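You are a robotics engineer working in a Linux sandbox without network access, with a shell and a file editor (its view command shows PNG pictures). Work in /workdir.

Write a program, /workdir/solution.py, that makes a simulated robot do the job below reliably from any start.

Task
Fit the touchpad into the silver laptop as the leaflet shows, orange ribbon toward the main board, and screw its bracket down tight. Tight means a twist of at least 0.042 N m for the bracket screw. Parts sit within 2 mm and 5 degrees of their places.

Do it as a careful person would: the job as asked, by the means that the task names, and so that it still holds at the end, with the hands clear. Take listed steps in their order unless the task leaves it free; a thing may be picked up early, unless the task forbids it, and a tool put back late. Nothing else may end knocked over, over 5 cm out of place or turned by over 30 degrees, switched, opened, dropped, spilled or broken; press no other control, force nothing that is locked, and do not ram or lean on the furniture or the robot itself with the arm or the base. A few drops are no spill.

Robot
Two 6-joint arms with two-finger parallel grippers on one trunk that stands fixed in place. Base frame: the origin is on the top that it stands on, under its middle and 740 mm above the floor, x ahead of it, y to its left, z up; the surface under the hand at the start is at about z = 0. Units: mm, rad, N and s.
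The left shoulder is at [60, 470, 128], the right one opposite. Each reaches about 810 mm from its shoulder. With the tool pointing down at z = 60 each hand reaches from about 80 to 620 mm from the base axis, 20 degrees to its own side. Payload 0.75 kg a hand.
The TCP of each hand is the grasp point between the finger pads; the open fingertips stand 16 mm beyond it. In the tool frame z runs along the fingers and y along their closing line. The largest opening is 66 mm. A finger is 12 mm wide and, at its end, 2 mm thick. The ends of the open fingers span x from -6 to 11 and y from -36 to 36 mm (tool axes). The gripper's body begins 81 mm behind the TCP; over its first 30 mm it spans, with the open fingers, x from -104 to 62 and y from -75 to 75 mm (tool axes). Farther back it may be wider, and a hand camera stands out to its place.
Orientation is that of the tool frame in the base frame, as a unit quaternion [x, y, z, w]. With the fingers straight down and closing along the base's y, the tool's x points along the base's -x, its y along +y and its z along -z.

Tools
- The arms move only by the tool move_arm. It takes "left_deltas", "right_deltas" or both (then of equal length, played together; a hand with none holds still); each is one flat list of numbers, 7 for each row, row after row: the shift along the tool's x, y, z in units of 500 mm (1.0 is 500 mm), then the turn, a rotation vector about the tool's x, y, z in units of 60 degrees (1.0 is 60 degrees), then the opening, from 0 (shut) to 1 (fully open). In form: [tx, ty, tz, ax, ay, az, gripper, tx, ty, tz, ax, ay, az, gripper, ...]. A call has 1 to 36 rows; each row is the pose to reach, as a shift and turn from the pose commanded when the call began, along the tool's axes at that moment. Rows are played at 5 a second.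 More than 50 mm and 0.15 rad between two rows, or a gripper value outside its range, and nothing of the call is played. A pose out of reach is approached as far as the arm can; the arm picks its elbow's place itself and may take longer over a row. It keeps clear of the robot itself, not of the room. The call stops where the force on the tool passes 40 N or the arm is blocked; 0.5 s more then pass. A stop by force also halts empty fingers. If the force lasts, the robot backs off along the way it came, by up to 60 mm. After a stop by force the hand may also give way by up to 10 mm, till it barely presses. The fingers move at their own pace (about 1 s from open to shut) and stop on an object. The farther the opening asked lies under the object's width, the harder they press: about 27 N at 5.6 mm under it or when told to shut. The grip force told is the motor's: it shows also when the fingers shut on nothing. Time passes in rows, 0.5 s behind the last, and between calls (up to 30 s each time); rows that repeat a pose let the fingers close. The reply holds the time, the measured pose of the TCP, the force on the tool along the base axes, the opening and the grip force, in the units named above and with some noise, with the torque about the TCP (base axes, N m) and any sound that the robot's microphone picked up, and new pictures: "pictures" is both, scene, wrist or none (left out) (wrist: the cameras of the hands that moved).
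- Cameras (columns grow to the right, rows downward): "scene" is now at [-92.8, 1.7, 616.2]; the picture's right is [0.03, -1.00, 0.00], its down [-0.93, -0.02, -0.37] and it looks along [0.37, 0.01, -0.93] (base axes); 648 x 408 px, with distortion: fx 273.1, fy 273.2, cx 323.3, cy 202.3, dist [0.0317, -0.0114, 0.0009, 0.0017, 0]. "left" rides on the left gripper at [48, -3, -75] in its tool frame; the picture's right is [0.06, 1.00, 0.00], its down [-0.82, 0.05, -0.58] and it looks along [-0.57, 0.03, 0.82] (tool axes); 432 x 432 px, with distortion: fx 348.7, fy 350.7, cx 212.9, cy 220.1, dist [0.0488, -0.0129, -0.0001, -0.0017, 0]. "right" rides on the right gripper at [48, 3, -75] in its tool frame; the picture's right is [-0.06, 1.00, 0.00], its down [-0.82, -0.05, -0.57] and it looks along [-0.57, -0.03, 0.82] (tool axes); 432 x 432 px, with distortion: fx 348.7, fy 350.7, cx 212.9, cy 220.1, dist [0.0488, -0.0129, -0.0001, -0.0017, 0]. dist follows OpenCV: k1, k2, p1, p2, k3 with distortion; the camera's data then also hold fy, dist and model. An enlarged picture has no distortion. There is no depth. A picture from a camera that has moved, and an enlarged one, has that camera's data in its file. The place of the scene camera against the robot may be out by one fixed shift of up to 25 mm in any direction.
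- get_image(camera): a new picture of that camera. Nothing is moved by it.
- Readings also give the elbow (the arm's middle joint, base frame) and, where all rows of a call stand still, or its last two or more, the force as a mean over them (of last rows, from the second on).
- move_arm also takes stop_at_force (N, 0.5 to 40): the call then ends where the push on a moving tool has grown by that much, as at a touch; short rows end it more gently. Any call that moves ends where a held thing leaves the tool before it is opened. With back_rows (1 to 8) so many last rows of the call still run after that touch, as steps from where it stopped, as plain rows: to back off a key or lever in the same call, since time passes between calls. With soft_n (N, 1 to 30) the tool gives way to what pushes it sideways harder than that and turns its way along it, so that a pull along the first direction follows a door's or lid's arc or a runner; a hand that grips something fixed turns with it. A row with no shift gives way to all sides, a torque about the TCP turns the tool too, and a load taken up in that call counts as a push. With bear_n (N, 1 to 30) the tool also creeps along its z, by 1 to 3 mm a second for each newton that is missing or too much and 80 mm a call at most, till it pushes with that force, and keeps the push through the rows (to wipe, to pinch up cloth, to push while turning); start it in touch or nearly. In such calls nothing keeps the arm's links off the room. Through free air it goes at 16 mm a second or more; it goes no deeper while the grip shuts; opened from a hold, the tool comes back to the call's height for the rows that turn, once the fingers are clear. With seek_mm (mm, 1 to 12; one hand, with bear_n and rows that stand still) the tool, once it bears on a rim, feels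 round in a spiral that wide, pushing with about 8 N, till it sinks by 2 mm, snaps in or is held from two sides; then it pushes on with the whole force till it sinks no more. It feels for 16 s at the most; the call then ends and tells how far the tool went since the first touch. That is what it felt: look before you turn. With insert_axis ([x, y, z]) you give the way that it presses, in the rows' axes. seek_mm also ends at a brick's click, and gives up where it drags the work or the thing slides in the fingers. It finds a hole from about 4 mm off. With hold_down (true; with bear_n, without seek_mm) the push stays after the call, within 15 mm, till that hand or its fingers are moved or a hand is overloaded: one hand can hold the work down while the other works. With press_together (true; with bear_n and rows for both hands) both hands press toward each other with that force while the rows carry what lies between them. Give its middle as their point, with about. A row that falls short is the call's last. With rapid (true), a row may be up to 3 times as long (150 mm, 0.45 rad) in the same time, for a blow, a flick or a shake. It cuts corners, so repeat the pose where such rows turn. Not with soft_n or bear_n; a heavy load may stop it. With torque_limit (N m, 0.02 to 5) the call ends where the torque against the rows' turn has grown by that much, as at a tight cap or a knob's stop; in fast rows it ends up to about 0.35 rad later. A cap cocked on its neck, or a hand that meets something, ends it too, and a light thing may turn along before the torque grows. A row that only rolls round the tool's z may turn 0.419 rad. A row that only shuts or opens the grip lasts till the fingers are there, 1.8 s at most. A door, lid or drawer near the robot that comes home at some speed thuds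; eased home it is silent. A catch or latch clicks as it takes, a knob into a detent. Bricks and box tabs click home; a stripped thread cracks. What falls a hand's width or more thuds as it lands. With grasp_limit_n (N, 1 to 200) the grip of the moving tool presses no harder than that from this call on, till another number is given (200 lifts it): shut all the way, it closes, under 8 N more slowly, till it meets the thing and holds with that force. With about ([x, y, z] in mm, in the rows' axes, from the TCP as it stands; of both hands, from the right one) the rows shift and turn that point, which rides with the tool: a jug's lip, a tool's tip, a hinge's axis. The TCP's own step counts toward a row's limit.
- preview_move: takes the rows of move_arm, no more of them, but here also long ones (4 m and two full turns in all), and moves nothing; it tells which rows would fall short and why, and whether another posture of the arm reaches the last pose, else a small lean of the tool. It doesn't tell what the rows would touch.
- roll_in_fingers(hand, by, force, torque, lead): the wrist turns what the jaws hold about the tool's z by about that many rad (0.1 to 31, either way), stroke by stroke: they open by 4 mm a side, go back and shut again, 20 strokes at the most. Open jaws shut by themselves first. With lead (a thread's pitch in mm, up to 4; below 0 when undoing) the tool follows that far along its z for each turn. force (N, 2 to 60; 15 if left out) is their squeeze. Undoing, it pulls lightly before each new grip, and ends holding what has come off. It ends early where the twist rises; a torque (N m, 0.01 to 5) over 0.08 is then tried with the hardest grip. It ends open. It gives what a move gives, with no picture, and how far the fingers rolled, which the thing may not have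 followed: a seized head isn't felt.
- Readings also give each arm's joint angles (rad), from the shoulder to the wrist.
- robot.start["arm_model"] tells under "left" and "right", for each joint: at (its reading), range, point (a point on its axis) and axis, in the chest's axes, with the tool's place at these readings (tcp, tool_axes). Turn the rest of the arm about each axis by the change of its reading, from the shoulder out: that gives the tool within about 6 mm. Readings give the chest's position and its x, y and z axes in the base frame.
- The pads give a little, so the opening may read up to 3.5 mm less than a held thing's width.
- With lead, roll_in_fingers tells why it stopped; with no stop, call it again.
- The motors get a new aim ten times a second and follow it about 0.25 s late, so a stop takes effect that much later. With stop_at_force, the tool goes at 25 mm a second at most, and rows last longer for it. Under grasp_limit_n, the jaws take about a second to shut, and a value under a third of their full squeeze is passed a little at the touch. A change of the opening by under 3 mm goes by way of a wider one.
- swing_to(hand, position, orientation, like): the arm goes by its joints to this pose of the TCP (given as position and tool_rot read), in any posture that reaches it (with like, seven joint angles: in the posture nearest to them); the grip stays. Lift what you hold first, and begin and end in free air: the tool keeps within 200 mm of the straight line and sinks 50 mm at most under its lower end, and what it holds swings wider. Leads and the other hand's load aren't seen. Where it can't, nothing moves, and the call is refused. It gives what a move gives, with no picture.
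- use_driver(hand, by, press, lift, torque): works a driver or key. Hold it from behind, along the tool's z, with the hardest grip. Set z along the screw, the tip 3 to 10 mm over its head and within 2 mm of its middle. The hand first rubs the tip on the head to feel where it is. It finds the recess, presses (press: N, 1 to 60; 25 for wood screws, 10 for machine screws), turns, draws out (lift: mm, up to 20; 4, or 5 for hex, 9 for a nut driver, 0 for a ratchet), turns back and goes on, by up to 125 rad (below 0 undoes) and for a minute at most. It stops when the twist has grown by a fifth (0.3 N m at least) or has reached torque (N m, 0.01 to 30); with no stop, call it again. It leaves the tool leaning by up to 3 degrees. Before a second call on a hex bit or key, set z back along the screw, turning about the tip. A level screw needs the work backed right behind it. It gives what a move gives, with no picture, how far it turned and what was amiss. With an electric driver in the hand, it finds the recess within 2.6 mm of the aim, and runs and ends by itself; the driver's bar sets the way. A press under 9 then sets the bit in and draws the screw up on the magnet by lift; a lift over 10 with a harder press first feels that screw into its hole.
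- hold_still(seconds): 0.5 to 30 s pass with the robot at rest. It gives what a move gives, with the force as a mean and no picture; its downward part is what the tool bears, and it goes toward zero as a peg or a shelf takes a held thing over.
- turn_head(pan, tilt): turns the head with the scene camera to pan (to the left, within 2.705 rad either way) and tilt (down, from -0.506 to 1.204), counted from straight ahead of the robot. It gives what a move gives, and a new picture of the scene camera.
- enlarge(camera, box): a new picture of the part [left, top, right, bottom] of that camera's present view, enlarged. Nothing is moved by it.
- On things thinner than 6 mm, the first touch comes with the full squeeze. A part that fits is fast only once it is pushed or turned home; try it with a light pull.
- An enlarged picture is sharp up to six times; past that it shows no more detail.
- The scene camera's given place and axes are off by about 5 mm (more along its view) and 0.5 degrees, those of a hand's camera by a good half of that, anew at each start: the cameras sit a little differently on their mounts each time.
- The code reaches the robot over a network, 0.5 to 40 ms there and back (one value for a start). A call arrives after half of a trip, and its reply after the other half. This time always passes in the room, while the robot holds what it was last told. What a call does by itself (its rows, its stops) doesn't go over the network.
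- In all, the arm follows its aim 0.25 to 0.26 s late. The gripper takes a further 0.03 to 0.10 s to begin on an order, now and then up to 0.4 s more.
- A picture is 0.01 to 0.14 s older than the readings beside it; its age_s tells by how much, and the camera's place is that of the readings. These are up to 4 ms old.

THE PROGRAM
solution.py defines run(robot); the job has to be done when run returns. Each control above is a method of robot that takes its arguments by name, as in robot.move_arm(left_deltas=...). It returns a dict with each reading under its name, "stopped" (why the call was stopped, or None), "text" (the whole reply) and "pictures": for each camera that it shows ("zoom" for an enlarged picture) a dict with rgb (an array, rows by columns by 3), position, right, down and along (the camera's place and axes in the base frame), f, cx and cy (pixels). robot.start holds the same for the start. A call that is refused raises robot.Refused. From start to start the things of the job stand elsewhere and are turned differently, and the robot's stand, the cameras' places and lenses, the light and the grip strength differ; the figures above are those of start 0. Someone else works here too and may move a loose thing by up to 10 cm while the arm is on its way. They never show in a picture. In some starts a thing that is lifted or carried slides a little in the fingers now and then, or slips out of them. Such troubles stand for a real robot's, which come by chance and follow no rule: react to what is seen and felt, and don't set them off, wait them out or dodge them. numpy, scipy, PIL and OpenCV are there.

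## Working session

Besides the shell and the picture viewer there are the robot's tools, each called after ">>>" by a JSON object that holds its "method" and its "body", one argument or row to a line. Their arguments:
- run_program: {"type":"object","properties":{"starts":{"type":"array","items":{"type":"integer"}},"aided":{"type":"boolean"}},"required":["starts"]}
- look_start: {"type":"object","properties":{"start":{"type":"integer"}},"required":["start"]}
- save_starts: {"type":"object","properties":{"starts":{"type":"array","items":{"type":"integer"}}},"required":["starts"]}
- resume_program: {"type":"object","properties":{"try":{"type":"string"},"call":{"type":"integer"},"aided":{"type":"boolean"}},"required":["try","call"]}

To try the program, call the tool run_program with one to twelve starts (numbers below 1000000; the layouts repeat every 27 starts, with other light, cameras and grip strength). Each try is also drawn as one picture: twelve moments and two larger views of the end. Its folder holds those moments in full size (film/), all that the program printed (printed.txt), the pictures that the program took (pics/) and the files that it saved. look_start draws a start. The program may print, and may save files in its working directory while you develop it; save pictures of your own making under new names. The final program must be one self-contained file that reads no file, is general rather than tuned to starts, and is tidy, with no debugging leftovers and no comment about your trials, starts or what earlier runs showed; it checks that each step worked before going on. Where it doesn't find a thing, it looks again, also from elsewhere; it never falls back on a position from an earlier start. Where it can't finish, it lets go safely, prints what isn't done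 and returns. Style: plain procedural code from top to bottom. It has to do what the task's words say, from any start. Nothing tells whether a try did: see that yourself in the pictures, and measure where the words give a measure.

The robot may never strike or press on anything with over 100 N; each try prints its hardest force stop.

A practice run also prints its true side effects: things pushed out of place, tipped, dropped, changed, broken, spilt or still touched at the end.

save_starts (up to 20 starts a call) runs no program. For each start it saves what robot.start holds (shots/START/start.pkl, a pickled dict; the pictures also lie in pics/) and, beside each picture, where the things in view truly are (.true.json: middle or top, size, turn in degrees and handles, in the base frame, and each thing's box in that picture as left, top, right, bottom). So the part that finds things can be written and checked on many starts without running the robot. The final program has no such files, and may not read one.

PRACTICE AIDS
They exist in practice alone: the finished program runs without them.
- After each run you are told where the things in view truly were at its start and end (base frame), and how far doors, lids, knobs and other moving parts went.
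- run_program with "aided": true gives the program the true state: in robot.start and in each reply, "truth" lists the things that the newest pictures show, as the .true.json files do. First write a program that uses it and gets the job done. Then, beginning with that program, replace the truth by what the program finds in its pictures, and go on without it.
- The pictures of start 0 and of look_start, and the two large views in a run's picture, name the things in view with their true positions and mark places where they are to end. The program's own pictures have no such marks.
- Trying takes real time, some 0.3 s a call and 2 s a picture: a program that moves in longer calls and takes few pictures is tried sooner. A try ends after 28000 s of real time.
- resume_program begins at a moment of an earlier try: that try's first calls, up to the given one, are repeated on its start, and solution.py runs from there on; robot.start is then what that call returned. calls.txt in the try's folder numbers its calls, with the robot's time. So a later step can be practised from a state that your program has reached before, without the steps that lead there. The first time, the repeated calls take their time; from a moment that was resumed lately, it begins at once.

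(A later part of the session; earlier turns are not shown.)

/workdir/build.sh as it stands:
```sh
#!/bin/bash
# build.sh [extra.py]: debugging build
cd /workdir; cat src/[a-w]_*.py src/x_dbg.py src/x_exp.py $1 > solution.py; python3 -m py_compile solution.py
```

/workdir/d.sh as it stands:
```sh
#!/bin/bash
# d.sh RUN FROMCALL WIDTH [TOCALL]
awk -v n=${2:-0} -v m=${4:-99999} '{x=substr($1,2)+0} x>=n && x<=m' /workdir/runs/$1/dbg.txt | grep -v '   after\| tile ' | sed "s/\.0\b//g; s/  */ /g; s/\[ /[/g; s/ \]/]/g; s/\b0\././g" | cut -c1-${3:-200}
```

```bash
cd /workdir; cat src/h_travel.py src/i_parts.py src/j_screws.py
```

```text
# ---------------------------------------------------------------- getting to a thing


def driver_gap(job, arm, T):
    """How far the hand at pose T stays from the screwdriver in its stand."""
    if arm["holds"] is job["driver"]:
        return np.inf
    half = arm["opening"] / 2
    hand = [((-13, -half - 14, -30), (15, half + 14, 0)), ((-27, -half - 36, -96), (25, half + 36, -30)),
            ((-25, -75, -250), (25, 75, -96)), ((-104, -24, -250), (62, 24, -80))]
    axis = apply(inv(T) @ job["stand"]["pose"], np.outer(np.linspace(0, DRIVER_LENGTH, 18), (0, 0, 1)))
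    return min(np.linalg.norm(axis - np.clip(axis, *corners), axis=1).min() for corners in hand) - 10


def raised(T, height):
    return at(z=max(0, height - T[2, 3])) @ T


def travel(job, arm, goal, height=50):
    """Goes up, across and down to a pose: at the given height, or as much higher as the screwdriver needs."""
    while height < 175:
        poses = line_of_poses(arm, raised(tip(arm), height), raised(goal, height), 100)
        if min(driver_gap(job, arm, T) for T in poses) > 25:
            break
        height += 20
    for T in (raised(tip(arm), height), raised(goal, height), goal):
        if norm(gap(tip(arm), T) * np.repeat([1, 100], 3)) > 3:
            need(move(arm, T) or apart(tip(arm), T) < 5, f"the {arm['hand']} arm was stopped on its way")


def rest(job, arm):
    """Takes an arm out of the head camera's view and out of the other arm's way."""
    side = np.sign(arm["chain"]["points"][0, 1])
    move(arm, raised(tip(arm), 180))
    arm["opening"] = OPEN
    travel(job, arm, over(at(290, 300 * side, 260), yaw=-0.6 * side), 180)


def find(job, thing):
    """Finds a thing with the head's camera; of the rack it also counts the screws."""
    view = survey(job["robot"], thing)
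    need(view is not None, f"the {thing['name']} was not found")
    if thing is job["rack"]:
        heads = {x: dict(job["screw"], pose=thing["seen"] @ at(x, 0, RACK_TO_HEAD)) for x in RACK_HOLES}
        stock_rack(thing, [x for x, head in heads.items() if locate(head, view)])


def stock_rack(rack, screws):
    rack.update(screws=screws, outline=rack_outline(screws))


def reach_for(job, arm, thing, grasps, height):
    """Brings the hand to a height above a thing, and follows the thing if it is no longer where it was.

    grasps(arm, thing) lists poses of the hand in the thing's frame; gives the first that the arm has room for."""
    for _ in range(4):
        before = thing["pose"]
        for grasp in grasps(arm, thing):
            way_down = [at(z=z) @ before @ grasp for z in (height, height / 2, 0)]
            clear = thing is job["stand"] or min(driver_gap(job, arm, T) for T in way_down) > 12
            if clear and reaches(arm, way_down):
                break
        else:
            raise Trouble(f"the {thing['name']} lies where the arm can't take it")
        dbg('grasp', thing['name'], (before @ grasp)[:3, 3], angles_for(arm, before @ grasp, arm['angles'])[5], tilt_of(grasp))  # DBG
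        travel(job, arm, way_down[0])
        view = look(arm)
        if not locate(thing, view, 15, 0.1) and not locate(thing, view, 120, np.pi, heights=(-8, 0, 8)):
            opening = arm["opening"]
            rest(job, arm)
            find(job, thing)
            arm["opening"] = opening
        elif apart(before, thing["pose"]) < 15 and norm(gap(before, thing["pose"])[3:]) < 0.15:
            return grasp
    raise Trouble(f"the hand's camera did not find the {thing['name']}")


def calibrate(job, arm):
    """Learns the arm's offsets and its camera's place from views of the laptop and of its own fingertips."""
    seat = job["seat"]
    side, yaw = (1, np.pi) if arm["hand"] == "right" else (-1, 0)
    lost = f"the {arm['hand']} hand's camera did not find the laptop"
    arm["opening"] = OPEN
    travel(job, arm, over(seat["pose"], 20 * side, 0, 120, yaw), 190)
    if not sight(arm, seat, look(arm), 75, 0.2, False):
        rest(job, arm)
        find(job, seat)
        raise Trouble(lost)
    arm["opening"] = 58
    travel(job, arm, over(seat["pose"], 105 * side, 8, 17, yaw))
    need(find_fingers(arm), f"the {arm['hand']} hand's camera did not find its fingers")
    arm["offset_spread"] += np.diag(np.square([0.003] * 8 + [4] * 3))
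    sight(arm, seat, look(arm), 8, 0, False)
    arm["opening"] = OPEN
    move(arm, over(seat["pose"], 30 * side, 0, 50, yaw))
    need(sight(arm, seat, look(arm), 8, 0, False), lost)


# ---------------------------------------------------------------- the touchpad and the bracket


def part_grasps(arm, part):
    """Across the part: at its middle if possible, else toward its far end, with the hand leaning outward."""
    return [over(at(), shift, 0, -part["depth"], 0, lean)
            for shift, lean in ((3.7, 0), (14, 0), (24, 0), (14, 0.2), (24, 0.2), (30, 0.35), (30, 0.5))]


def take_part(job, part):
    arm = job["left"]
    arm["opening"] = OPEN
    grasp = reach_for(job, arm, part, part_grasps, 80)
    for height, speed in ((22, 150), (0, 30)):
        move(arm, part["pose"] @ at(z=height) @ grasp, speed)
        need(locate(part, look(arm), 4), f"the {part['name']} was gone when the hand came down")
    settle(arm, part["pose"] @ grasp, 1.5, 0.7, 0.02, tries=8)
    grab(arm, part)
    part["outline"] = part["later_outline"]
    move(arm, at(z=25) @ tip(arm), 60)


def check_part(job, part):
    """Looks at a part in the laptop. Tells whether it lies flat in its place."""
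    arm, seat = job["left"], job["seat"]
    arm["opening"] = OPEN
    move(arm, over(seat["pose"], -30, 0, 50))
    view = look(arm)
    laptop = dict(seat, outline=part["around"])
    need(locate(part, view, 8, 0.1), f"the {part['name']} was not seen in the laptop")
    need(locate(laptop, view, 4, slack=[20, 20, 0.5, 0.003, 0.003, 0.02]), "the laptop was not seen")
    miss = gap(at(z=part["top"]), inv(laptop["pose"]) @ part["pose"])
    dbg('PLACED', part['name'], miss * DEG, tr(part['name'], 'laptop'))  # DBG
    return norm(miss[:2]) < 1.5 and abs(miss[2]) < 1.0 and np.abs(miss[3:]).max() < 0.025


def fit_part(job, part):
    arm, seat = job["left"], job["seat"]
    if not arm["holds"]:
        take_part(job, part)
    for height in (18, 9):
        goal = seat["pose"] @ at(z=part["top"] + height) @ inv(part["held"])
        travel(job, arm, goal, 45 if apart(tip(arm), goal) > 15 else 0)
        view = look(arm)
        need(locate_in_hand(arm, view, 15), f"the {part['name']} was not seen in the fingers")
        hide(view, apply(part["pose"], part["body"]), 3)
        need(locate(seat, view, 4, slack=[20, 20, 0.3, 0.003, 0.003, 0.01]), "the seat was not seen")
        seat["pose"] = level(seat["pose"], seat["z"])
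    goal = seat["pose"] @ at(z=part["top"]) @ inv(part["held"])
    settle(arm, at(z=7) @ goal, 0.6, 1.5, point=part["held"][:3, 3])
    for height in (3, 0, -0.7):
        move(arm, at(z=height) @ goal, 10)
        dbg('lower', height, gap(goal, tip(arm)) * DEG, arm['force'])  # DBG
    release(arm)
    move(arm, at(z=25) @ goal, 40)
    need(check_part(job, part), f"the {part['name']} does not lie flat in its place")
    seat["outline"] = part["around"]


# ---------------------------------------------------------------- setting the screws by hand

STROKE = 2.8
PITCH = 0.5


def screw_grasps(arm, rack):
    """At each screw left in the rack, the least rolled wrist first."""
    grasps = []
    for lean in (0, 0.15):
        for roll_by in (0, 0.4, -0.4, 0.8, -0.8, 1.2, -1.2, 1.6, -1.6, 2.2, -2.2, 2.8, -2.8):
            for x in rack["screws"]:
                yaw = bearing(arm, rack["pose"] @ at(x)) - yaw_of(rack["pose"]) + roll_by
                grasps.append(over(at(x, 0, RACK_TO_HEAD, yaw), 1.0, 0, -3.5, 0, lean))
    return grasps


def beside_seat(job, arm, height):
    """A pose with room for the hand to turn, from which it gets to the rack without nearing the trunk."""
    place = job["seat"]["pose"] @ at(110, 30, height)
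    return over(at(*place[:3, 3], bearing(arm, place)))


def take_screw(job):
    arm, rack, screw = job["right"], job["rack"], job["screw"]
    arm["opening"] = 40
    if apart(tip(arm), job["seat"]["pose"]) < 100:
        travel(job, arm, beside_seat(job, arm, 60))
    need(rack["screws"], "no screw is left in the rack")
    grasp = reach_for(job, arm, rack, screw_grasps, 70)
    x = min(rack["screws"], key=lambda x: abs(x - grasp[0, 3]))
    place = at(x, 0, RACK_TO_HEAD, yaw_of(grasp) + np.pi)
    arm["opening"] = 16
    move(arm, rack["pose"] @ at(z=12) @ grasp, 80)
    view = look(arm, apply(rack["pose"] @ place, box(24, 24, -8, 0)))
    seen = locate(rack, view, 4, slack=[5, 5, 1, 0.005, 0.005, 0.01])
    screw.update(pose=rack["pose"] @ place, outline=head_outline())
    if not seen or not locate(screw, view):
        rest(job, arm)
        find(job, rack)
        raise Trouble("the screw was gone when the hand came down")
    goal = screw["pose"] @ inv(place) @ grasp
    move(arm, goal, 25)
    settle(arm, goal, 0.5, 0.4, 0.015, tries=15)
    grab(arm, screw)
    screw["outline"] = held_head_outline()
    stock_rack(rack, [other for other in rack["screws"] if other != x])
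    move(arm, at(z=12) @ goal, 20)
    travel(job, arm, beside_seat(job, arm, 30), 35)


def over_post(job, post, height):
    """The frame at a height above one of the bracket's holes, turned so that the wrist has a full stroke ahead."""
    place = job["bracket"]["pose"] @ at(*post, height)
    return at(*place[:3, 3], bearing(job["right"], place) + STROKE)


def start_screw(job, post):
    """Sets a screw into a hole of the bracket and gives it its first turn."""
    arm, screw = job["right"], job["screw"]
    if not arm["holds"]:
        take_screw(job)
    goal = over_post(job, post, SCREW_LENGTH + 9) @ inv(screw["held"])
    travel(job, arm, goal, 35 if apart(tip(arm), goal) > 8 else 0)
    need(sight(arm, job["bracket"], look(arm), 8), "the bracket was not seen")
    view = look(arm, apply(tip(arm), box(12, 12, 0, 0)), fingers=True)
    need(locate_in_hand(arm, view, slack=[2, 0.01, 0.2, 0.001, 0.001, 0.001]), "the screw was not seen in the fingers")
    need(sink(arm, over_post(job, post, 0), screw["held"] @ at(z=-SCREW_LENGTH), 0.6, 2.6, 0.9, 5),
         "the screw did not go into its hole")
    goal = over_post(job, post, SCREW_LENGTH) @ inv(screw["held"])  # DBG
    roll(arm, STROKE, 0.3, torque_limit=0.04)
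    dbg('rolled', gap(goal, tip(arm))[:3], tilt_of(tip(arm)) * 57.3, arm['force'], arm['width'], arm['angles'][5])  # DBG
    release(arm)
    move(arm, at(z=12) @ tip(arm), 30)
    need(sight(arm, job["bracket"], look(arm), 8), "the bracket was not seen")
    screw.update(pose=over_post(job, post, 6.5), outline=head_outline())
    seen = locate(screw, look(arm, apply(screw["pose"], box(12, 12, 0, 0))))
    dbg('STARTED', seen, tr('screw', 'laptop'))  # DBG
    need(seen and apart(screw["pose"], over_post(job, post, 0)) < 1.2, "the screw does not stand in its hole")
```

```bash
cd /workdir; cat src/k_driver.py src/w_run.py src/x_dbg.py src/x_exp.py; cat tools/ed.py tools/vz.py tools/resume.py
```

```text
# ---------------------------------------------------------------- the screwdriver

SNUG = 0.04
TIGHT = 0.08
BIT = at(z=-DRIVER_LENGTH)
DRIVER_DEPTH = 52.0


def driver_grasps(arm, stand):
    """From above, with the hand's long side toward the robot, where nothing tall stands."""
    yaws = bearing(arm, stand["pose"]) - yaw_of(stand["pose"]) + np.array([2.2, 1.6, -1.6, 0])
    return [over(at(), 0, 0, DRIVER_LENGTH - DRIVER_DEPTH, yaw) for yaw in yaws]


def look_at_driver(arm, T):
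    return look(arm, apply(T, box(14, 14, -DRIVER_LENGTH - 10, 4)), fingers=True)


def take_driver(job):
    arm, driver, stand = job["right"], job["driver"], job["stand"]
    arm["opening"] = 44
    grasp = reach_for(job, arm, stand, driver_grasps, DRIVER_DEPTH + 30)
    yaw = yaw_of(stand["pose"] @ grasp) + np.pi
    driver["pose"] = at(*stand["pose"][:3, 3], yaw) @ inv(BIT)
    for radius in (8, 3):
        need(locate(driver, look_at_driver(arm, driver["pose"]), radius), "the screwdriver was not seen in its stand")
        goal = over(at(*(driver["pose"] @ BIT)[:3, 3]), 0, 0, DRIVER_LENGTH - DRIVER_DEPTH, yaw)
        move(arm, goal, 60)
    settle(arm, goal, 0.5, 1.5, point=(0, 0, DRIVER_LENGTH - DRIVER_DEPTH), tries=12)
    grab(arm, driver)
    move(arm, at(z=55) @ goal, 40)


def measure_bit(arm):
    """Measures how the screwdriver lies in the hand. Gives the view, with the screwdriver masked out."""
    driver = arm["holds"]
    view = look_at_driver(arm, tip(arm) @ driver["held"])
    need(locate_in_hand(arm, view, slack=[10, 3, 10, 0.2, 0.2, 0.001]), "the screwdriver was not seen in the fingers")
    dbg('bit', (driver['held'] @ BIT)[:3, 3], tilt_of(driver['held']) * 57.3)  # DBG
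    for profile in (SHAFT, COLLAR, HANDLE + CAP):
        hide(view, apply(driver["pose"], round_body(profile)), 1)
    return view


def turn_screw(job, post, top, step, limit):
    """Sets the bit into a screw whose head is top above the bracket, turns it by a stroke, and draws the bit out.

    Tells how deep the bit sat in the head (0 if it missed), and whether the twist reached the limit."""
    arm, driver, screw = job["right"], job["driver"], job["screw"]
    goal = over_post(job, post, top + 5) @ inv(driver["held"] @ BIT)
    if apart(tip(arm), goal) > 8:
        travel(job, arm, goal, goal[2, 3] + (40 if apart(tip(arm), goal) > 140 else 10))
        need(sight(arm, job["bracket"], measure_bit(arm), 8), "the bracket was not seen")
    view = measure_bit(arm)
    screw.update(pose=over_post(job, post, top), outline=head_outline())
    need(locate(screw, view, 5), "the screw was not seen under the bit")
    head = screw["pose"]
    if not sink(arm, head, driver["held"] @ BIT, -1.0, 3.8, 1.3, 3):
        return 0.0, False
    miss = gap(head, tip(arm) @ driver["held"] @ BIT)[:3]  # DBG
    force = arm['force']  # DBG
    roll(arm, STROKE, step, torque_limit=limit)
    reached = "torque" in (arm["reply"]["stopped"] or "")
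    depth = -gap(head, tip(arm) @ driver["held"] @ BIT)[2]
    dbg('STROKE', post, top, miss, force, '->', gap(head, tip(arm) @ driver["held"] @ BIT)[:3], arm['force'], arm['angles'][5], reached, tr('screw', 'laptop'))  # DBG
    move(arm, at(z=depth + 5) @ tip(arm), 25)
    roll(arm, -STROKE)
    return (depth, reached) if depth > 0.6 else (0.0, False)


def run_screw_down(job, post):
    """Turns a screw until its head lies on the bracket."""
    if not job["right"]["holds"]:
        take_driver(job)
    for _ in range(14):
        depth, reached = turn_screw(job, post, job["tops"][post], 0.41, SNUG)
        if reached:
            need(job["tops"][post] - depth < HEAD_HEIGHT - 1, "a screw turns hard before its head is down")
            return
        if depth:
            job["tops"][post] = max(HEAD_HEIGHT, job["tops"][post] - PITCH * STROKE / np.pi)
    raise Trouble("a screw does not come down")


def tighten_screw(job, post):
    if not job["right"]["holds"]:
        take_driver(job)
    need(any(turn_screw(job, post, HEAD_HEIGHT, 0.1, TIGHT)[1] for _ in range(4)), "a screw does not get tight")


def put_driver_back(job):
    arm, driver, stand = job["right"], job["driver"], job["stand"]
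    for radius in (60, 4):
        place = at(*stand["pose"][:3, 3], bearing(arm, stand["pose"]) + 2.2)
        goal = place @ inv(driver["held"] @ BIT)
        travel(job, arm, at(z=50) @ goal, goal[2, 3] + 50)
        need(locate(stand, measure_bit(arm), radius), "the screwdriver's stand was not seen")
    goal = at(*stand["pose"][:3, 3], yaw_of(place)) @ inv(driver["held"] @ BIT)
    need(sink(arm, at(z=38) @ goal @ driver["held"] @ BIT, driver["held"] @ BIT, 2.8, 4.5, 1.5, 4),
         "the screwdriver did not go into its stand")
    for height in (28, 3):
        move(arm, at(z=height) @ goal, 20, learn=False)
        dbg('lower', height, gap(goal, tip(arm)) * DEG, arm['force'])  # DBG
        need(gap(goal, tip(arm))[2] < height + 2.5, "the screwdriver did not go into its stand")
    release(arm)
    grip(arm, 44)
    move(arm, at(z=DRIVER_DEPTH + 30) @ goal, 60)
    driver["pose"] = place @ inv(BIT)
    need(locate(driver, look_at_driver(arm, driver["pose"]), 6), "the screwdriver was not seen in its stand")


# ---------------------------------------------------------------- the job


def make_job(robot):
    pad = make_thing("touchpad", pad_outline(), 16, 1)
    pad.update(width=53, depth=3.8, top=4.2, body=box(48, 27, -4, 0), later_outline=pad_outline(),
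               around=posts_outline())
    bracket = make_thing("bracket", bracket_outline(LIGHT), 13.2, 1, np.pi / 2)
    bracket.update(width=39, depth=0, top=5.3, body=box(64, 20, -4, 8), later_outline=bracket_outline(ANY),
                   around=laptop_outline())
    screw = make_thing("screw", head_outline(), 0, -1, 0, 0.3, [5, 5, 0.1, 0.001, 0.001, 0.001])
    driver = make_thing("screwdriver", driver_outline, 0, -1, 0, 0.6, UPRIGHT)
    return dict(robot=robot, left=make_arm(robot, "left"), right=make_arm(robot, "right"), pad=pad, bracket=bracket,
                seat=make_thing("laptop", seat_outline(), 9.3, 0),
                rack=make_thing("screw rack", rack_outline([]), 10, -1, np.pi / 2),
                stand=make_thing("screwdriver's stand", stand_outline, 8, -1, 0, slack=UPRIGHT),
                screw=dict(screw, width=6), driver=dict(driver, width=17.7), tops=dict.fromkeys(POSTS, 6.5))


def look_round(job):
    for hand in ("left", "right"):
        rest(job, job[hand])
    for name in ("seat", "stand", "pad", "bracket"):
        find(job, job[name])


def change_hands(job):
    """The left hand makes room, and the right one learns its offsets over the fitted bracket."""
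    seat, bracket = job["seat"], job["bracket"]
    rest(job, job["left"])
    for name in ("stand", "rack"):
        find(job, job[name])
    bracket.update(pose=seat["pose"] @ at(z=bracket["top"]), z=seat["z"] + bracket["top"])
    seat["outline"] = np.vstack([laptop_outline(), moved(bracket["outline"], at(z=bracket["top"]))])
    calibrate(job, job["right"])


def run(robot):
    robot = Spy(robot)  # DBG
    job = make_job(robot)
    TAG['job'] = job  # DBG
    steps = [("find the things", look_round), ("measure the left arm", calibrate, job["left"]),
             ("fit the touchpad", fit_part, job["pad"]), ("fit the bracket", fit_part, job["bracket"]),
             ("measure the right arm", change_hands)]
    for name, step in (("set", start_screw), ("run down", run_screw_down), ("tighten", tighten_screw)):
        steps += [(f"{name} screw {k + 1}", step, post) for k, post in enumerate(POSTS)]
    steps += [("put the screwdriver back", put_driver_back), ("take the hand clear", rest, job["right"])]
    for k, (name, step, *arguments) in enumerate(steps):
        dbg('STEP', name, round(_tm.time() - TAG['t0']))  # DBG
        for _ in range(4):
            try:
                step(job, *arguments)
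                break
            except (Trouble, robot.Refused) as trouble:
                dbg('TROUBLE', name, trouble)  # DBG
                why = trouble
        else:
            print(f"Stopped, because {why}. Not done: " + ", ".join(step[0] for step in steps[k:]) + ".")
            return
    print("The touchpad and its bracket are in, and the four screws are tight.")
import pickle as _pk, time as _tm
TAG={'tag':None,'n':0,'t0':_tm.time(),'state':{},'arms':{}}
class Spy:
    def __init__(s,robot):
        s._r=robot; s.start=robot.start; s.Refused=robot.Refused; s._log('start',{},robot.start)
    def _log(s,name,kw,r):
        TAG['state'].update({k:v for k,v in r.items() if k not in('pictures','truth','text','arm_model')})
        if 'truth' in r: TAG['truth']=r['truth']
        d=dict(r); d['what']=('zoom '+kw['camera']) if name=='enlarge' else name; d['kw']=kw; d['tag']=TAG['tag']; d['state']=dict(TAG['state']); d['n']=TAG['n']; d.setdefault('pictures',{})
        d['arms']={h:{k:v for k,v in a.items() if k not in('robot','reply','lens','holds')} for h,a in TAG['arms'].items()}
        d['holds']={h:a['holds'] and a['holds']['name'] for h,a in TAG['arms'].items()}
        if TAG.get('job'): d['job']={k:{a:b for a,b in t.items() if a not in('outline','later_outline','around','information','body')} if isinstance(t,dict) else t for k,t in TAG['job'].items() if k not in('robot','left','right')}
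        if name=='enlarge': d['pictures']={}
        d['real']=_tm.time()-TAG['t0']
        with open('log.pkl','ab') as f: _pk.dump(d,f)
    def __getattr__(s,name):
        def call(**kw):
            r=getattr(s._r,name)(**kw); TAG['n']+=1; s._log(name,kw,r); return r
        return call
def dbg(*a):
    with open('dbg.txt','a') as f: print('[%d %.0fs]'%(TAG['n'],TAG['state'].get('t',0)),*[np.round(x,2) if isinstance(x,(float,np.ndarray)) else x for x in a],file=f)
np.set_printoptions(suppress=True,linewidth=200)
DEG=np.array([1,1,1,57.3,57.3,57.3])
_make_arm=make_arm
def make_arm(robot,hand):
    a=_make_arm(robot,hand); TAG['arms'][hand]=a; return a

def shot(name,view,items,k=2):
    TAG['shots']=TAG.get('shots',0)+1
    with open('views.pkl','ab') as f: _pk.dump(dict(n=TAG['n'],name=name,view=dict(view,rgb=view['rgb'].round().astype('u1'),clear=np.packbits(view['clear']>0,1)),items=items),f)
def truth(name):
    return [t for t in TAG.get('truth',[]) if t['name']==name]
import re
def notes(l):
    return [x for x in l.get('text','').split('\n') if not re.match(r'(t:|left_|right_|chest|head pan|left joints allow|right joints allow)',x) and x.strip()]
def tr(*names):
    return ' '.join('%s:%s y%d t%d'%(t['name'].split()[-1],[round(v) for v in t['centre']],t['yaw'],t['tilt']) for n in names for t in TAG.get('truth',[]) if t['name'].endswith(n))
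def sub(f,*pairs):
    f='/workdir/src/'+f if not f.startswith('/') else f
    s=open(f).read()
    for a,b in zip(pairs[::2],pairs[1::2]):
        assert s.count(a)==1,(s.count(a),a)
        s=s.replace(a,b)
    open(f,'w').write(s)
def redef(f,name,text):
    import re
    f='/workdir/src/'+f; s=open(f).read(); a=s.index('def '+name+'(')
    m=re.search(r'\n(?=[^\s)])',s[a:]); b=a+m.end() if m else len(s)
    open(f,'w').write(s[:a]+(text.strip('\n')+'\n\n\n' if text else '')+s[b:])
from tools.lg import *
def dbg(*a): pass
def shot(*a,**k): pass
DEG=np.array([1,1,1,57.3,57.3,57.3]); TAG={}
for f in sorted(glob.glob('/workdir/src/[a-w]_*.py')): exec(compile(open(f).read(),f,'exec'))
def campose(p):
    T=np.eye(4); U,_,V=np.linalg.svd(np.c_[p['right'],p['down'],p['along']]); T[:3,:3]=U@V; T[:3,3]=p['position']; return T
def draw(view,items,k=2,raw=None):
    im=np.clip(view['rgb'][:,:,::-1] if raw is None else raw[:,:,::-1],0,255).astype('u1').copy()
    e=cv2.morphologyEx(view['clear'],cv2.MORPH_GRADIENT,np.ones((2,2),'u1'))>0; im[e]=(255,128,0)
    im=cv2.resize(im,None,fx=k,fy=k,interpolation=cv2.INTER_CUBIC)
    for o,T in items:
        _,px,n,d,s=lay_out(view,o,T)
        for p,ok,dd in zip(px,s,d):
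            if abs(p).max()<5000: cv2.circle(im,tuple(int(v) for v in (((p+.5)*k-.5)*8).round()),8,((0,0,255) if dd<1 else (0,255,255)) if ok else (255,0,255),-1,cv2.LINE_AA,3)
    return im
from scipy.optimize import least_squares
def bundle(views,Ts,build,par,free,rounds=3,span=3,slack=[30]*3+[.2]*3,priors=None,reach=0.5,minshare=.5):
    par=dict(par)
    for r in range(rounds):
        H=np.zeros((len(free),)*2); g=np.zeros(len(free)); allr=[]
        for i,v in enumerate(views):
            vs=v if isinstance(v,list) else [v]
            pr=None if priors is None else priors[i]
            Ts[i],sh,_=fit([(v,build(par,v)) for v in vs],Ts[i],slack,reach,pr)
            if sh<minshare: continue
            A=[np.zeros((6,len(free)))];B=[np.diag(2/np.array(slack))];R=[np.zeros(6) if pr is None else 2*gap(np.eye(4),inv(Ts[i])@pr)/slack]
            for v in vs:
                o=build(par,v); os_=[build({**par,k:par[k]+1e-4},v) for k in free]
                pts,px,n,d,s=lay_out(v,o,Ts[i])
                sc=v['f']/np.median(project(v,apply(Ts[i],pts))[1])
                off=find_edges(v,px,n,o[:,9:12],max(span,span*sc/6)); ok=s&np.isfinite(off)&(d<2.5)
                sg=np.hypot(max(.35,.04*sc)*span/3,d)[ok]; res=off[ok]/sg; w=1/np.sqrt(1+(res/2)**2)/sg
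                def dv(P,T): return ((project(v,apply(T,P))[0]-px)*n).sum(1)[ok]
                A.append(np.array([dv(pts+(q[:,:3]-o[:,:3] if len(q)==len(o) else 0),Ts[i])/1e-4 for q in os_]).T*w[:,None])
                B.append(np.array([dv(pts,Ts[i]@pose(e[:3],e[3:]))/1e-5 for e in np.eye(6)*1e-5]).T*w[:,None]); R.append(off[ok]*w); allr.append(off[ok])
            A,B,R=np.vstack(A),np.vstack(B),np.concatenate(R)
            Q=np.linalg.qr(B)[0]; A-=Q@(Q.T@A); H+=A.T@A; g+=A.T@R
        H+=np.eye(len(free)); dlt=np.linalg.solve(H,g)
        for k,x in zip(free,dlt): par[k]+=x
    sd=np.sqrt(np.diag(np.linalg.inv(H)))
    print('mad px %.3f'%np.median(np.abs(np.concatenate(allr))),' '.join(f'{k}={par[k]:.2f}({s:.2f})' for k,s in zip(free,sd)))
    return par
def tool(s,h):
    return pose(s[h+'_position'],Rot.from_quat(s[h+'_tool_rot']).as_rotvec())
def fuse(ch,s,h):
    q=np.array(s[h+'_joint angles'])[JOINTS]; T,J=forward(ch,q); w=1/np.array([.06]*3+[.0008]*3)
    A=np.vstack([J*w[:,None],np.eye(6)/.0006]); return q+np.linalg.lstsq(A,np.r_[gap(T,tool(s,h))*w,np.zeros(6)],rcond=None)[0],J,q
def table(L,ch,h):
    D=[]
    for l in L:
        if h+'_position' not in l: continue
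        q,J,qr=fuse(ch,l,h); C=np.eye(4);C[:3,3],C[:3,:3]=l['cmd'][h]; qc=backward(ch,C,q)
        D.append((np.full(6,l['t']),qc,q,J.T@np.r_[np.array(l[h+'_wrist_force'])/1000,l[h+'_moment']],qr))
    return np.array(D)

def shots(run):
    S=[]
    with open(glob.glob(f'/workdir/runs/{run}/views.pkl')[0],'rb') as f:
        while True:
            try: s=pickle.load(f)
            except Exception: break
            v=s['view']; v['rgb']=v['rgb'].astype('f4'); v['clear']=np.unpackbits(v['clear'],1)[:,:v['rgb'].shape[1]]*np.uint8(255); S.append(s)
    return S
def show(S,cols=4,k=1,out='/tmp/a.png',marks=True,gamma=1):
    ims=[]
    for s in S:
        im=draw(s['view'],s['items'] if marks else [],k,255*(s['view']['rgb']/255)**gamma); cv2.putText(im,f"{s['n']} {s['name']}",(4,16),0,.55,(0,255,255),1); ims.append(im)
    mont(ims,out,cols)
import re
def notes(l):
    return [x for x in l.get('text','').split('\n') if not re.match(r'(t:|left_|right_|chest|head pan|left joints allow|right joints allow)',x) and x.strip()]
def trace(run,h,a,b,point=(0,0,0)):
    L=load(run)
    for i in range(a,min(b+1,len(L)-1)):
        l=L[i]
        if l['what']!='move_arm' or h+'_deltas' not in l['kw']: continue
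        A=L[i+1]['arms'][h]; A0=l['arms'][h]; T=tip(A)
        print(l['n'],l['t'],len(l['kw'][h+'_deltas'])//7,np.round(apply(T,point),2),'tilt',np.round(T[:2,2]*57.3,2),'dq',np.round((A['angles']-A0['angles'])*1000,1),'lag',np.round((backward(A['chain'],A['aim'],A['angles'])-A['angles'])*1000,1)[:5],'m',np.round(A0['lag'][:4].ravel()*1000,1))
import sys,base64,zlib
sys.path.insert(0,'/workdir')
from tools.lg import *
L=load(sys.argv[1]); n=int(sys.argv[2])
arms=L[min(n+1,len(L)-1)]['arms']
lens={c:dict(p,rgb=np.zeros(p['rgb'].shape,'u1')) for c,p in L[0]['pictures'].items()}
head=[l for l in L[:n+1] if l['what']=='turn_head'][-1]['pictures']['scene']; lens['scene']=dict(head,rgb=lens['scene']['rgb'])
blob=base64.b64encode(zlib.compress(pickle.dumps((arms,lens,L[n]['state'],L[min(n+1,len(L)-1)].get('things'))))).decode()
print(f'''
def resume(robot):
    import base64,zlib
    arms,lens,state,things=_pk.loads(zlib.decompress(base64.b64decode("{blob}")))
    for h,a in arms.items(): a.update(robot=robot,lens=lens[h],reply=dict(state,text='')); TAG['arms'][h]=a
    TAG['head']=lens['scene']; TAG['n']={n}; TAG['things']=things
    return arms['left'],arms['right'],things
''')
```

```bash
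cd /workdir; ./build.sh; ls runs | tail -5; cat tools/lg.py
```

```text
025_start26
026_start0
026_start12
027_start0
027_start12
import pickle,sys,os,glob,numpy as np,cv2
sys.path.insert(0,'/workdir/tools')
from mont import mont
from plot import plot
from scipy.spatial.transform import Rotation as Rot
np.set_printoptions(suppress=True,linewidth=200,precision=3)
def load(run):
    L=[]
    with open(f'/workdir/runs/{run}/log.pkl','rb') as f:
        while True:
            try: L.append(pickle.load(f))
            except Exception: break
    return L
def pics(L,tag=None,cam=None):
    out=[]
    for i,l in enumerate(L):
        if 'zoom' in l['pictures'] and (tag is None or l['tag']==tag) and (cam is None or l['what']=='zoom '+cam):
            p=dict(l['pictures']['zoom']); p['state']=l['state']; p['cam']=l['what'][5:]; p['i']=i; p['tag']=l['tag']; p['cmd']=l.get('cmd'); out.append(p)
    return out
def bgr(p): return np.ascontiguousarray(p['rgb'][:,:,::-1])
```

>>> {"method": "run_program", "body": {
  "starts": [0,12],
  "aided": true
}}

```text
start 0: the program ran to its end; ended at 299 s after 306 calls; force stops 0; side effects: none; picture: runs/028_start0/film.png
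truly, at the start (base frame, mm): green touchpad middle [277.0, 342.0, 14.0], turned -103.0 degrees; touchpad bracket middle [190.0, 367.0, 16.0], turned -108.0 degrees; leaflet middle [497.0, 49.0, 133.0], turned -97.0 degrees; small screwdriver middle [325.0, -286.0, 76.0], turned -85.0 degrees; silver laptop middle [208.0, 30.0, 10.0], turned -90.0 degrees; screwdriver stand middle [324.0, -285.0, 23.0], turned -85.0 degrees; parts board middle [234.0, 354.0, 6.0], turned -106.0 degrees; duct tape middle [530.0, -390.0, 24.0], turned -90.0 degrees; screw rack middle [14.0, -237.0, 7.0], turned -77.0 degrees; mug middle [520.0, 430.0, 48.0], turned 60.0 degrees
truly, at the end (base frame, mm): green touchpad middle [139.0, 30.0, 11.0], turned -90.0 degrees; touchpad bracket middle [139.0, 30.0, 18.0], turned -90.0 degrees; bracket screw middle [17.0, -252.0, 14.0], turned -77.0 degrees; bracket screw middle [24.0, -283.0, 14.0], turned -78.0 degrees; screw rack middle [14.0, -236.0, 7.0], turned -78.0 degrees; parts board middle [234.0, 354.0, 6.0], turned -106.0 degrees; screwdriver stand middle [324.0, -285.0, 23.0], turned -85.0 degrees; small screwdriver middle [325.0, -286.0, 76.0], turned -85.0 degrees; mug middle [520.0, 430.0, 48.0], turned 60.0 degrees; silver laptop middle [208.0, 30.0, 10.0], turned -90.0 degrees; leaflet middle [497.0, 49.0, 133.0], turned -97.0 degrees; blue drive carton middle [250.0, -560.0, 9.0], turned -95.0 degrees; flat brown box left front ear middle [51.0, -696.0, 2.0], turned to -0.0 degrees (shut 90.0, open 0.0)
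truly, parts that move: flat brown box left front ear turns from 90 (shut) to 0 (open) degrees: -0 at the start, -0 to -0 on the way, -0 at the end
Stopped, because the fingers did not get hold of the screw. Not done: set screw 2, set screw 3, set screw 4, run down screw 1, run down screw 2, run down screw 3, run down screw 4, tighten screw 1, tighten screw 2, tighten screw 3, tighten screw 4, put the screwdriver back, take the hand clear.

start 12: the program ran to its end; ended at 150 s after 173 calls; force stops 0; side effects: none; picture: runs/028_start12/film.png
truly, at the start (base frame, mm): green touchpad middle [304.0, 349.0, 14.0], turned -111.0 degrees; touchpad bracket middle [222.0, 386.0, 16.0], turned -116.0 degrees; leaflet middle [466.0, -65.0, 133.0], turned -88.0 degrees; small screwdriver middle [213.0, -288.0, 76.0], turned -100.0 degrees; silver laptop middle [208.0, 30.0, 10.0], turned -90.0 degrees; screwdriver stand middle [212.0, -287.0, 23.0], turned -100.0 degrees; parts board middle [263.0, 368.0, 6.0], turned -114.0 degrees; screw rack middle [100.0, -294.0, 7.0], turned -113.0 degrees; mug middle [520.0, 430.0, 48.0], turned 60.0 degrees; duct tape middle [530.0, -390.0, 24.0], turned -90.0 degrees
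truly, at the end (base frame, mm): green touchpad middle [139.0, 30.0, 11.0], turned -90.0 degrees; touchpad bracket middle [139.0, 30.0, 18.0], turned -90.0 degrees; bracket screw middle [116.0, -248.0, 14.0], turned -108.0 degrees; bracket screw middle [106.0, -279.0, 14.0], turned -108.0 degrees; screw rack middle [101.0, -294.0, 7.0], turned -108.0 degrees; screwdriver stand middle [212.0, -287.0, 23.0], turned -100.0 degrees; small screwdriver middle [213.0, -288.0, 76.0], turned -100.0 degrees; parts board middle [263.0, 368.0, 6.0], turned -114.0 degrees; silver laptop middle [208.0, 30.0, 10.0], turned -90.0 degrees; mug middle [520.0, 430.0, 48.0], turned 60.0 degrees; leaflet middle [466.0, -65.0, 133.0], turned -88.0 degrees; duct tape middle [530.0, -390.0, 24.0], turned -90.0 degrees
truly, parts that move: flat brown box left side turns from 90 (shut) to 0 (open) degrees: 0 at the start, 0 to 0 on the way, 0 at the end; flat brown box left front ear turns from 90 (shut) to 0 (open) degrees: -0 at the start, -0 to -0 on the way, -0 at the end; flat brown box left back ear turns from 90 (shut) to 0 (open) degrees: 0 at the start, 0 to 0 on the way, 0 at the end
Stopped, because the fingers did not get hold of the screw. Not done: set screw 1, set screw 2, set screw 3, set screw 4, run down screw 1, run down screw 2, run down screw 3, run down screw 4, tighten screw 1, tighten screw 2, tighten screw 3, tighten screw 4, put the screwdriver back, take the hand clear.
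```

```bash
cd /workdir; n=$(grep 'STEP set screw 1' runs/028_start0/dbg.txt | sed 's/\[//; s/ .*//'); ./d.sh 028_start0 $n 170 | head -70; echo; n=$(grep 'STEP set screw 1' runs/028_start12/dbg.txt | sed 's/\[//; s/ .*//'); ./d.sh 028_start12 $n 170 | head -20
```

```text
[111 102s] locate laptop .67 .94 [-.12 .55 -.32 -.08 -.04 -.07] @ [131.7 38.37 8.98]
[111 102s] STEP set screw 1 146
[113 104s] grasp screw rack [-3.6 -182.39 14.17] -.11 0
[115 106s] locate screw rack .38 1 [-1.23 1.23 -.89 -.61 -.43 -.02] @ [6.64 -229.11 9.11]
[117 108s] locate screw rack .2 .82 [.2 .21 -.64 .06 -.03 .03] @ [6.83 -228.89 8.47]
[117 108s] locate screw 1 .81 [-.02 .43 .01 -. . -.] @ [-4.5 -181.43 15.61]
[130 119s] grab screw 5.9 [1.49 -.45 -3.2 -.34 -.05 .04]
[137 133s] locate bracket .09 .96 [.28 -.02 1.11 -.84 .08 -.28] @ [132.1 37.79 15.71]
[138 133s] locate screw 1 .78 [-.71 -1.5 .03 -. -. .] @ [117.68 93.11 24.94]
[143 138s] sink [1.15 1.31 -.73] [.7 4.5 3.1]
[149 143s] sink [1.02 .93 -.13] [.6 3.3 3.]
[158 150s] sink [1.09 1.14 -1.23] [1. 3.8 2.6]
[172 161s] sink [-.3 .92 .28] [.9 -.9 1.8]
[175 164s] sink [-.32 .97 .35] [1. 4.5 2.2]
[176 164s] TROUBLE set screw 1 the screw did not go into its hole
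[179 166s] locate bracket .09 .9 [-1.12 .92 6.36 -4.89 2.62 -.91] @ [131. 38.6 20.96]
[180 166s] locate screw 1 .96 [-. . .02 . . -.] @ [118.52 96.09 27.44]
[193 176s] sink [-.27 -.07 -1.19] [1.1 7. 1.7]
[194 182s] rolled [-.7 -2.11 -3.11] .52 [.4 3.8 3.] 5.9 2.8
[197 184s] locate bracket .56 .92 [.36 -.68 -.8 -.46 .04 .25] @ [132.06 37.28 13.8]
[198 184s] locate screw 1 .83 [-.15 -.06 .01 . . -.] @ [117.59 95.39 21.11]
[198 184s] STARTED True screw:[125, 88, 17] y99 t0 laptop:[208, 30, 10] y-90 t0
[198 184s] STEP set screw 2 271
[202 194s] grasp screw rack [2.83 -212.22 12.45] -.1 0
[204 197s] locate screw rack .53 1 [-.92 .65 1.57 .42 -1.1 -.33] @ [5.91 -228.25 10.04]
[206 198s] locate screw rack .18 .86 [-.34 .58 -1.29 .32 .19 -.06] @ [5.56 -227.67 8.75]
[206 198s] locate screw 1 .78 [-.2 .14 .01 -. . -.] @ [1.54 -211.87 16.38]
[222 212s] grab screw 7.8 [.8 -.48 -3.51 .04 -.36 .2]
[223 213s] TROUBLE set screw 2 the fingers did not get hold of the screw
[224 213s] grasp screw rack [1.6 -211.02 12.88] -.07 0
[227 215s] locate screw rack .55 1 [-.41 -.38 1.27 -.3 -.1 -.78] @ [5.15 -228.05 10.01]
[229 216s] locate screw rack .19 .88 [-.15 .54 -1.09 .2 .24 -.04] @ [5. -227.51 8.93]
[229 216s] locate screw 1 .82 [-.21 .24 .01 -. . -.] @ [1.21 -211.54 16.54]
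[237 223s] grab screw 7.8 [1.15 .1 -3.71 -.01 -.18 -.22]
[238 224s] TROUBLE set screw 2 the fingers did not get hold of the screw
[239 224s] grasp screw rack [1.27 -210.81 13.04] -.08 0
[242 226s] locate screw rack .53 1 [.39 -.79 1.35 -.18 -.22 -.13] @ [5.39 -228.3 10.27]
[244 228s] locate screw rack .2 .9 [-.06 .78 -1.34 .22 .23 -.03] @ [5.32 -227.52 8.93]
[244 228s] locate screw 1 .75 [-.22 .24 .01 -. -. -.] @ [1.56 -211.56 16.56]
[251 235s] grab screw 5.9 [.86 -.65 -3.1 -.01 .18 .9]
[259 250s] locate bracket .23 .86 [.2 1.17 .22 -1.4 5.13 .26] @ [132.22 38.67 14.82]
[260 250s] locate screw 1 1 [-.64 -1.09 .02 -. -. .] @ [146.62 -21.15 31.9]
[265 254s] sink [.87 .45 -.87] [1. 1.7 3.]
[271 259s] sink [1. .54 -.78] [.1 3.3 3.1]
[277 265s] sink [.68 -.05 -1.98] [-1.3 -5.7 2.5]
[278 270s] rolled [1.67 .87 -2.06] .11 [-.2 -2.1 5.1] 5.9 2.79
[281 272s] locate bracket .21 .8 [-.1 .57 2.26 2.43 -2.46 -.12] @ [132.12 38.84 16.86]
[282 272s] locate screw 1 .31 [-.06 .33 -. . -. -.] @ [146.55 -18.91 21.1]
[282 272s] STARTED False screw:[156, -25, 19] y92 t0 laptop:[208, 30, 10] y-90 t0
[282 272s] TROUBLE set screw 2 the screw does not stand in its hole
[285 281s] grasp screw rack [8.39 -242.29 13.14] -.08 0
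[288 284s] locate screw rack .73 .99 [-.17 -.95 .44 -.61 .72 .02] @ [5.15 -228.47 9.38]
[290 286s] locate screw rack .21 .91 [.1 .88 -.65 .19 .23 .06] @ [5.25 -227.59 8.73]
[290 286s] locate screw 1 .81 [-.17 .12 .01 -. . -.] @ [8.44 -243.17 16.5]
[305 298s] grab screw 7.8 [.96 .25 -3.49 -.18 .27 -.12]
[306 299s] TROUBLE set screw 2 the fingers did not get hold of the screw

[115 104s] locate laptop .68 .91 [.6 .69 -.39 .05 -.05 -.06] @ [157.52 40.37 8.91]
[115 104s] STEP set screw 1 151
[118 106s] grasp screw rack [126.14 -271.77 14.17] .16 0
[120 108s] locate screw rack .57 1 [1.07 3.33 -.76 -.37 .02 .12] @ [120.45 -284.15 9.24]
[122 110s] locate screw rack .19 .76 [-.59 1.09 -.02 .29 -.03 -.05] @ [119.86 -283.06 9.22]
[122 110s] locate screw 1 .84 [.1 .3 .01 -. . -.] @ [126.39 -267.99 16.88]
[129 116s] grab screw 7.7 [.69 .13 -3.93 .07 -.37 -.44]
[130 117s] TROUBLE set screw 1 the fingers did not get hold of the screw
[131 117s] grasp screw rack [139.46 -237.82 13.33] .15 0
[134 119s] locate screw rack .37 1 [1.24 -1.41 .35 -.29 .07 4.25] @ [121.1 -284.47 9.57]
[136 121s] locate screw rack .21 .91 [-.65 .53 .04 -.08 .09 -.] @ [120.45 -283.94 9.61]
[136 121s] locate screw 1 .75 [-.03 .39 .01 -. . -.] @ [136.38 -237.9 16.89]
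[144 128s] grab screw 7.7 [1.5 -.29 -3.6 -.23 .03 .32]
[145 129s] TROUBLE set screw 1 the fingers did not get hold of the screw
[146 129s] grasp screw rack [136.72 -237.37 13.38] .15 0
[149 131s] locate screw rack .38 1 [3.4 -1.56 -.02 .03 -.03 4.34] @ [123.85 -285.5 9.58]
[151 132s] locate screw rack .21 .84 [-.56 .91 .08 -.15 .1 -.04] @ [123.29 -284.6 9.66]
[151 132s] locate screw 1 .81 [.01 .33 .01 -. . -.] @ [135.8 -237.54 16.83]
[156 137s] grab screw 7.7 [.85 -.12 -3.62 -.05 .03 -.2]
[157 138s] TROUBLE set screw 1 the fingers did not get hold of the screw
```

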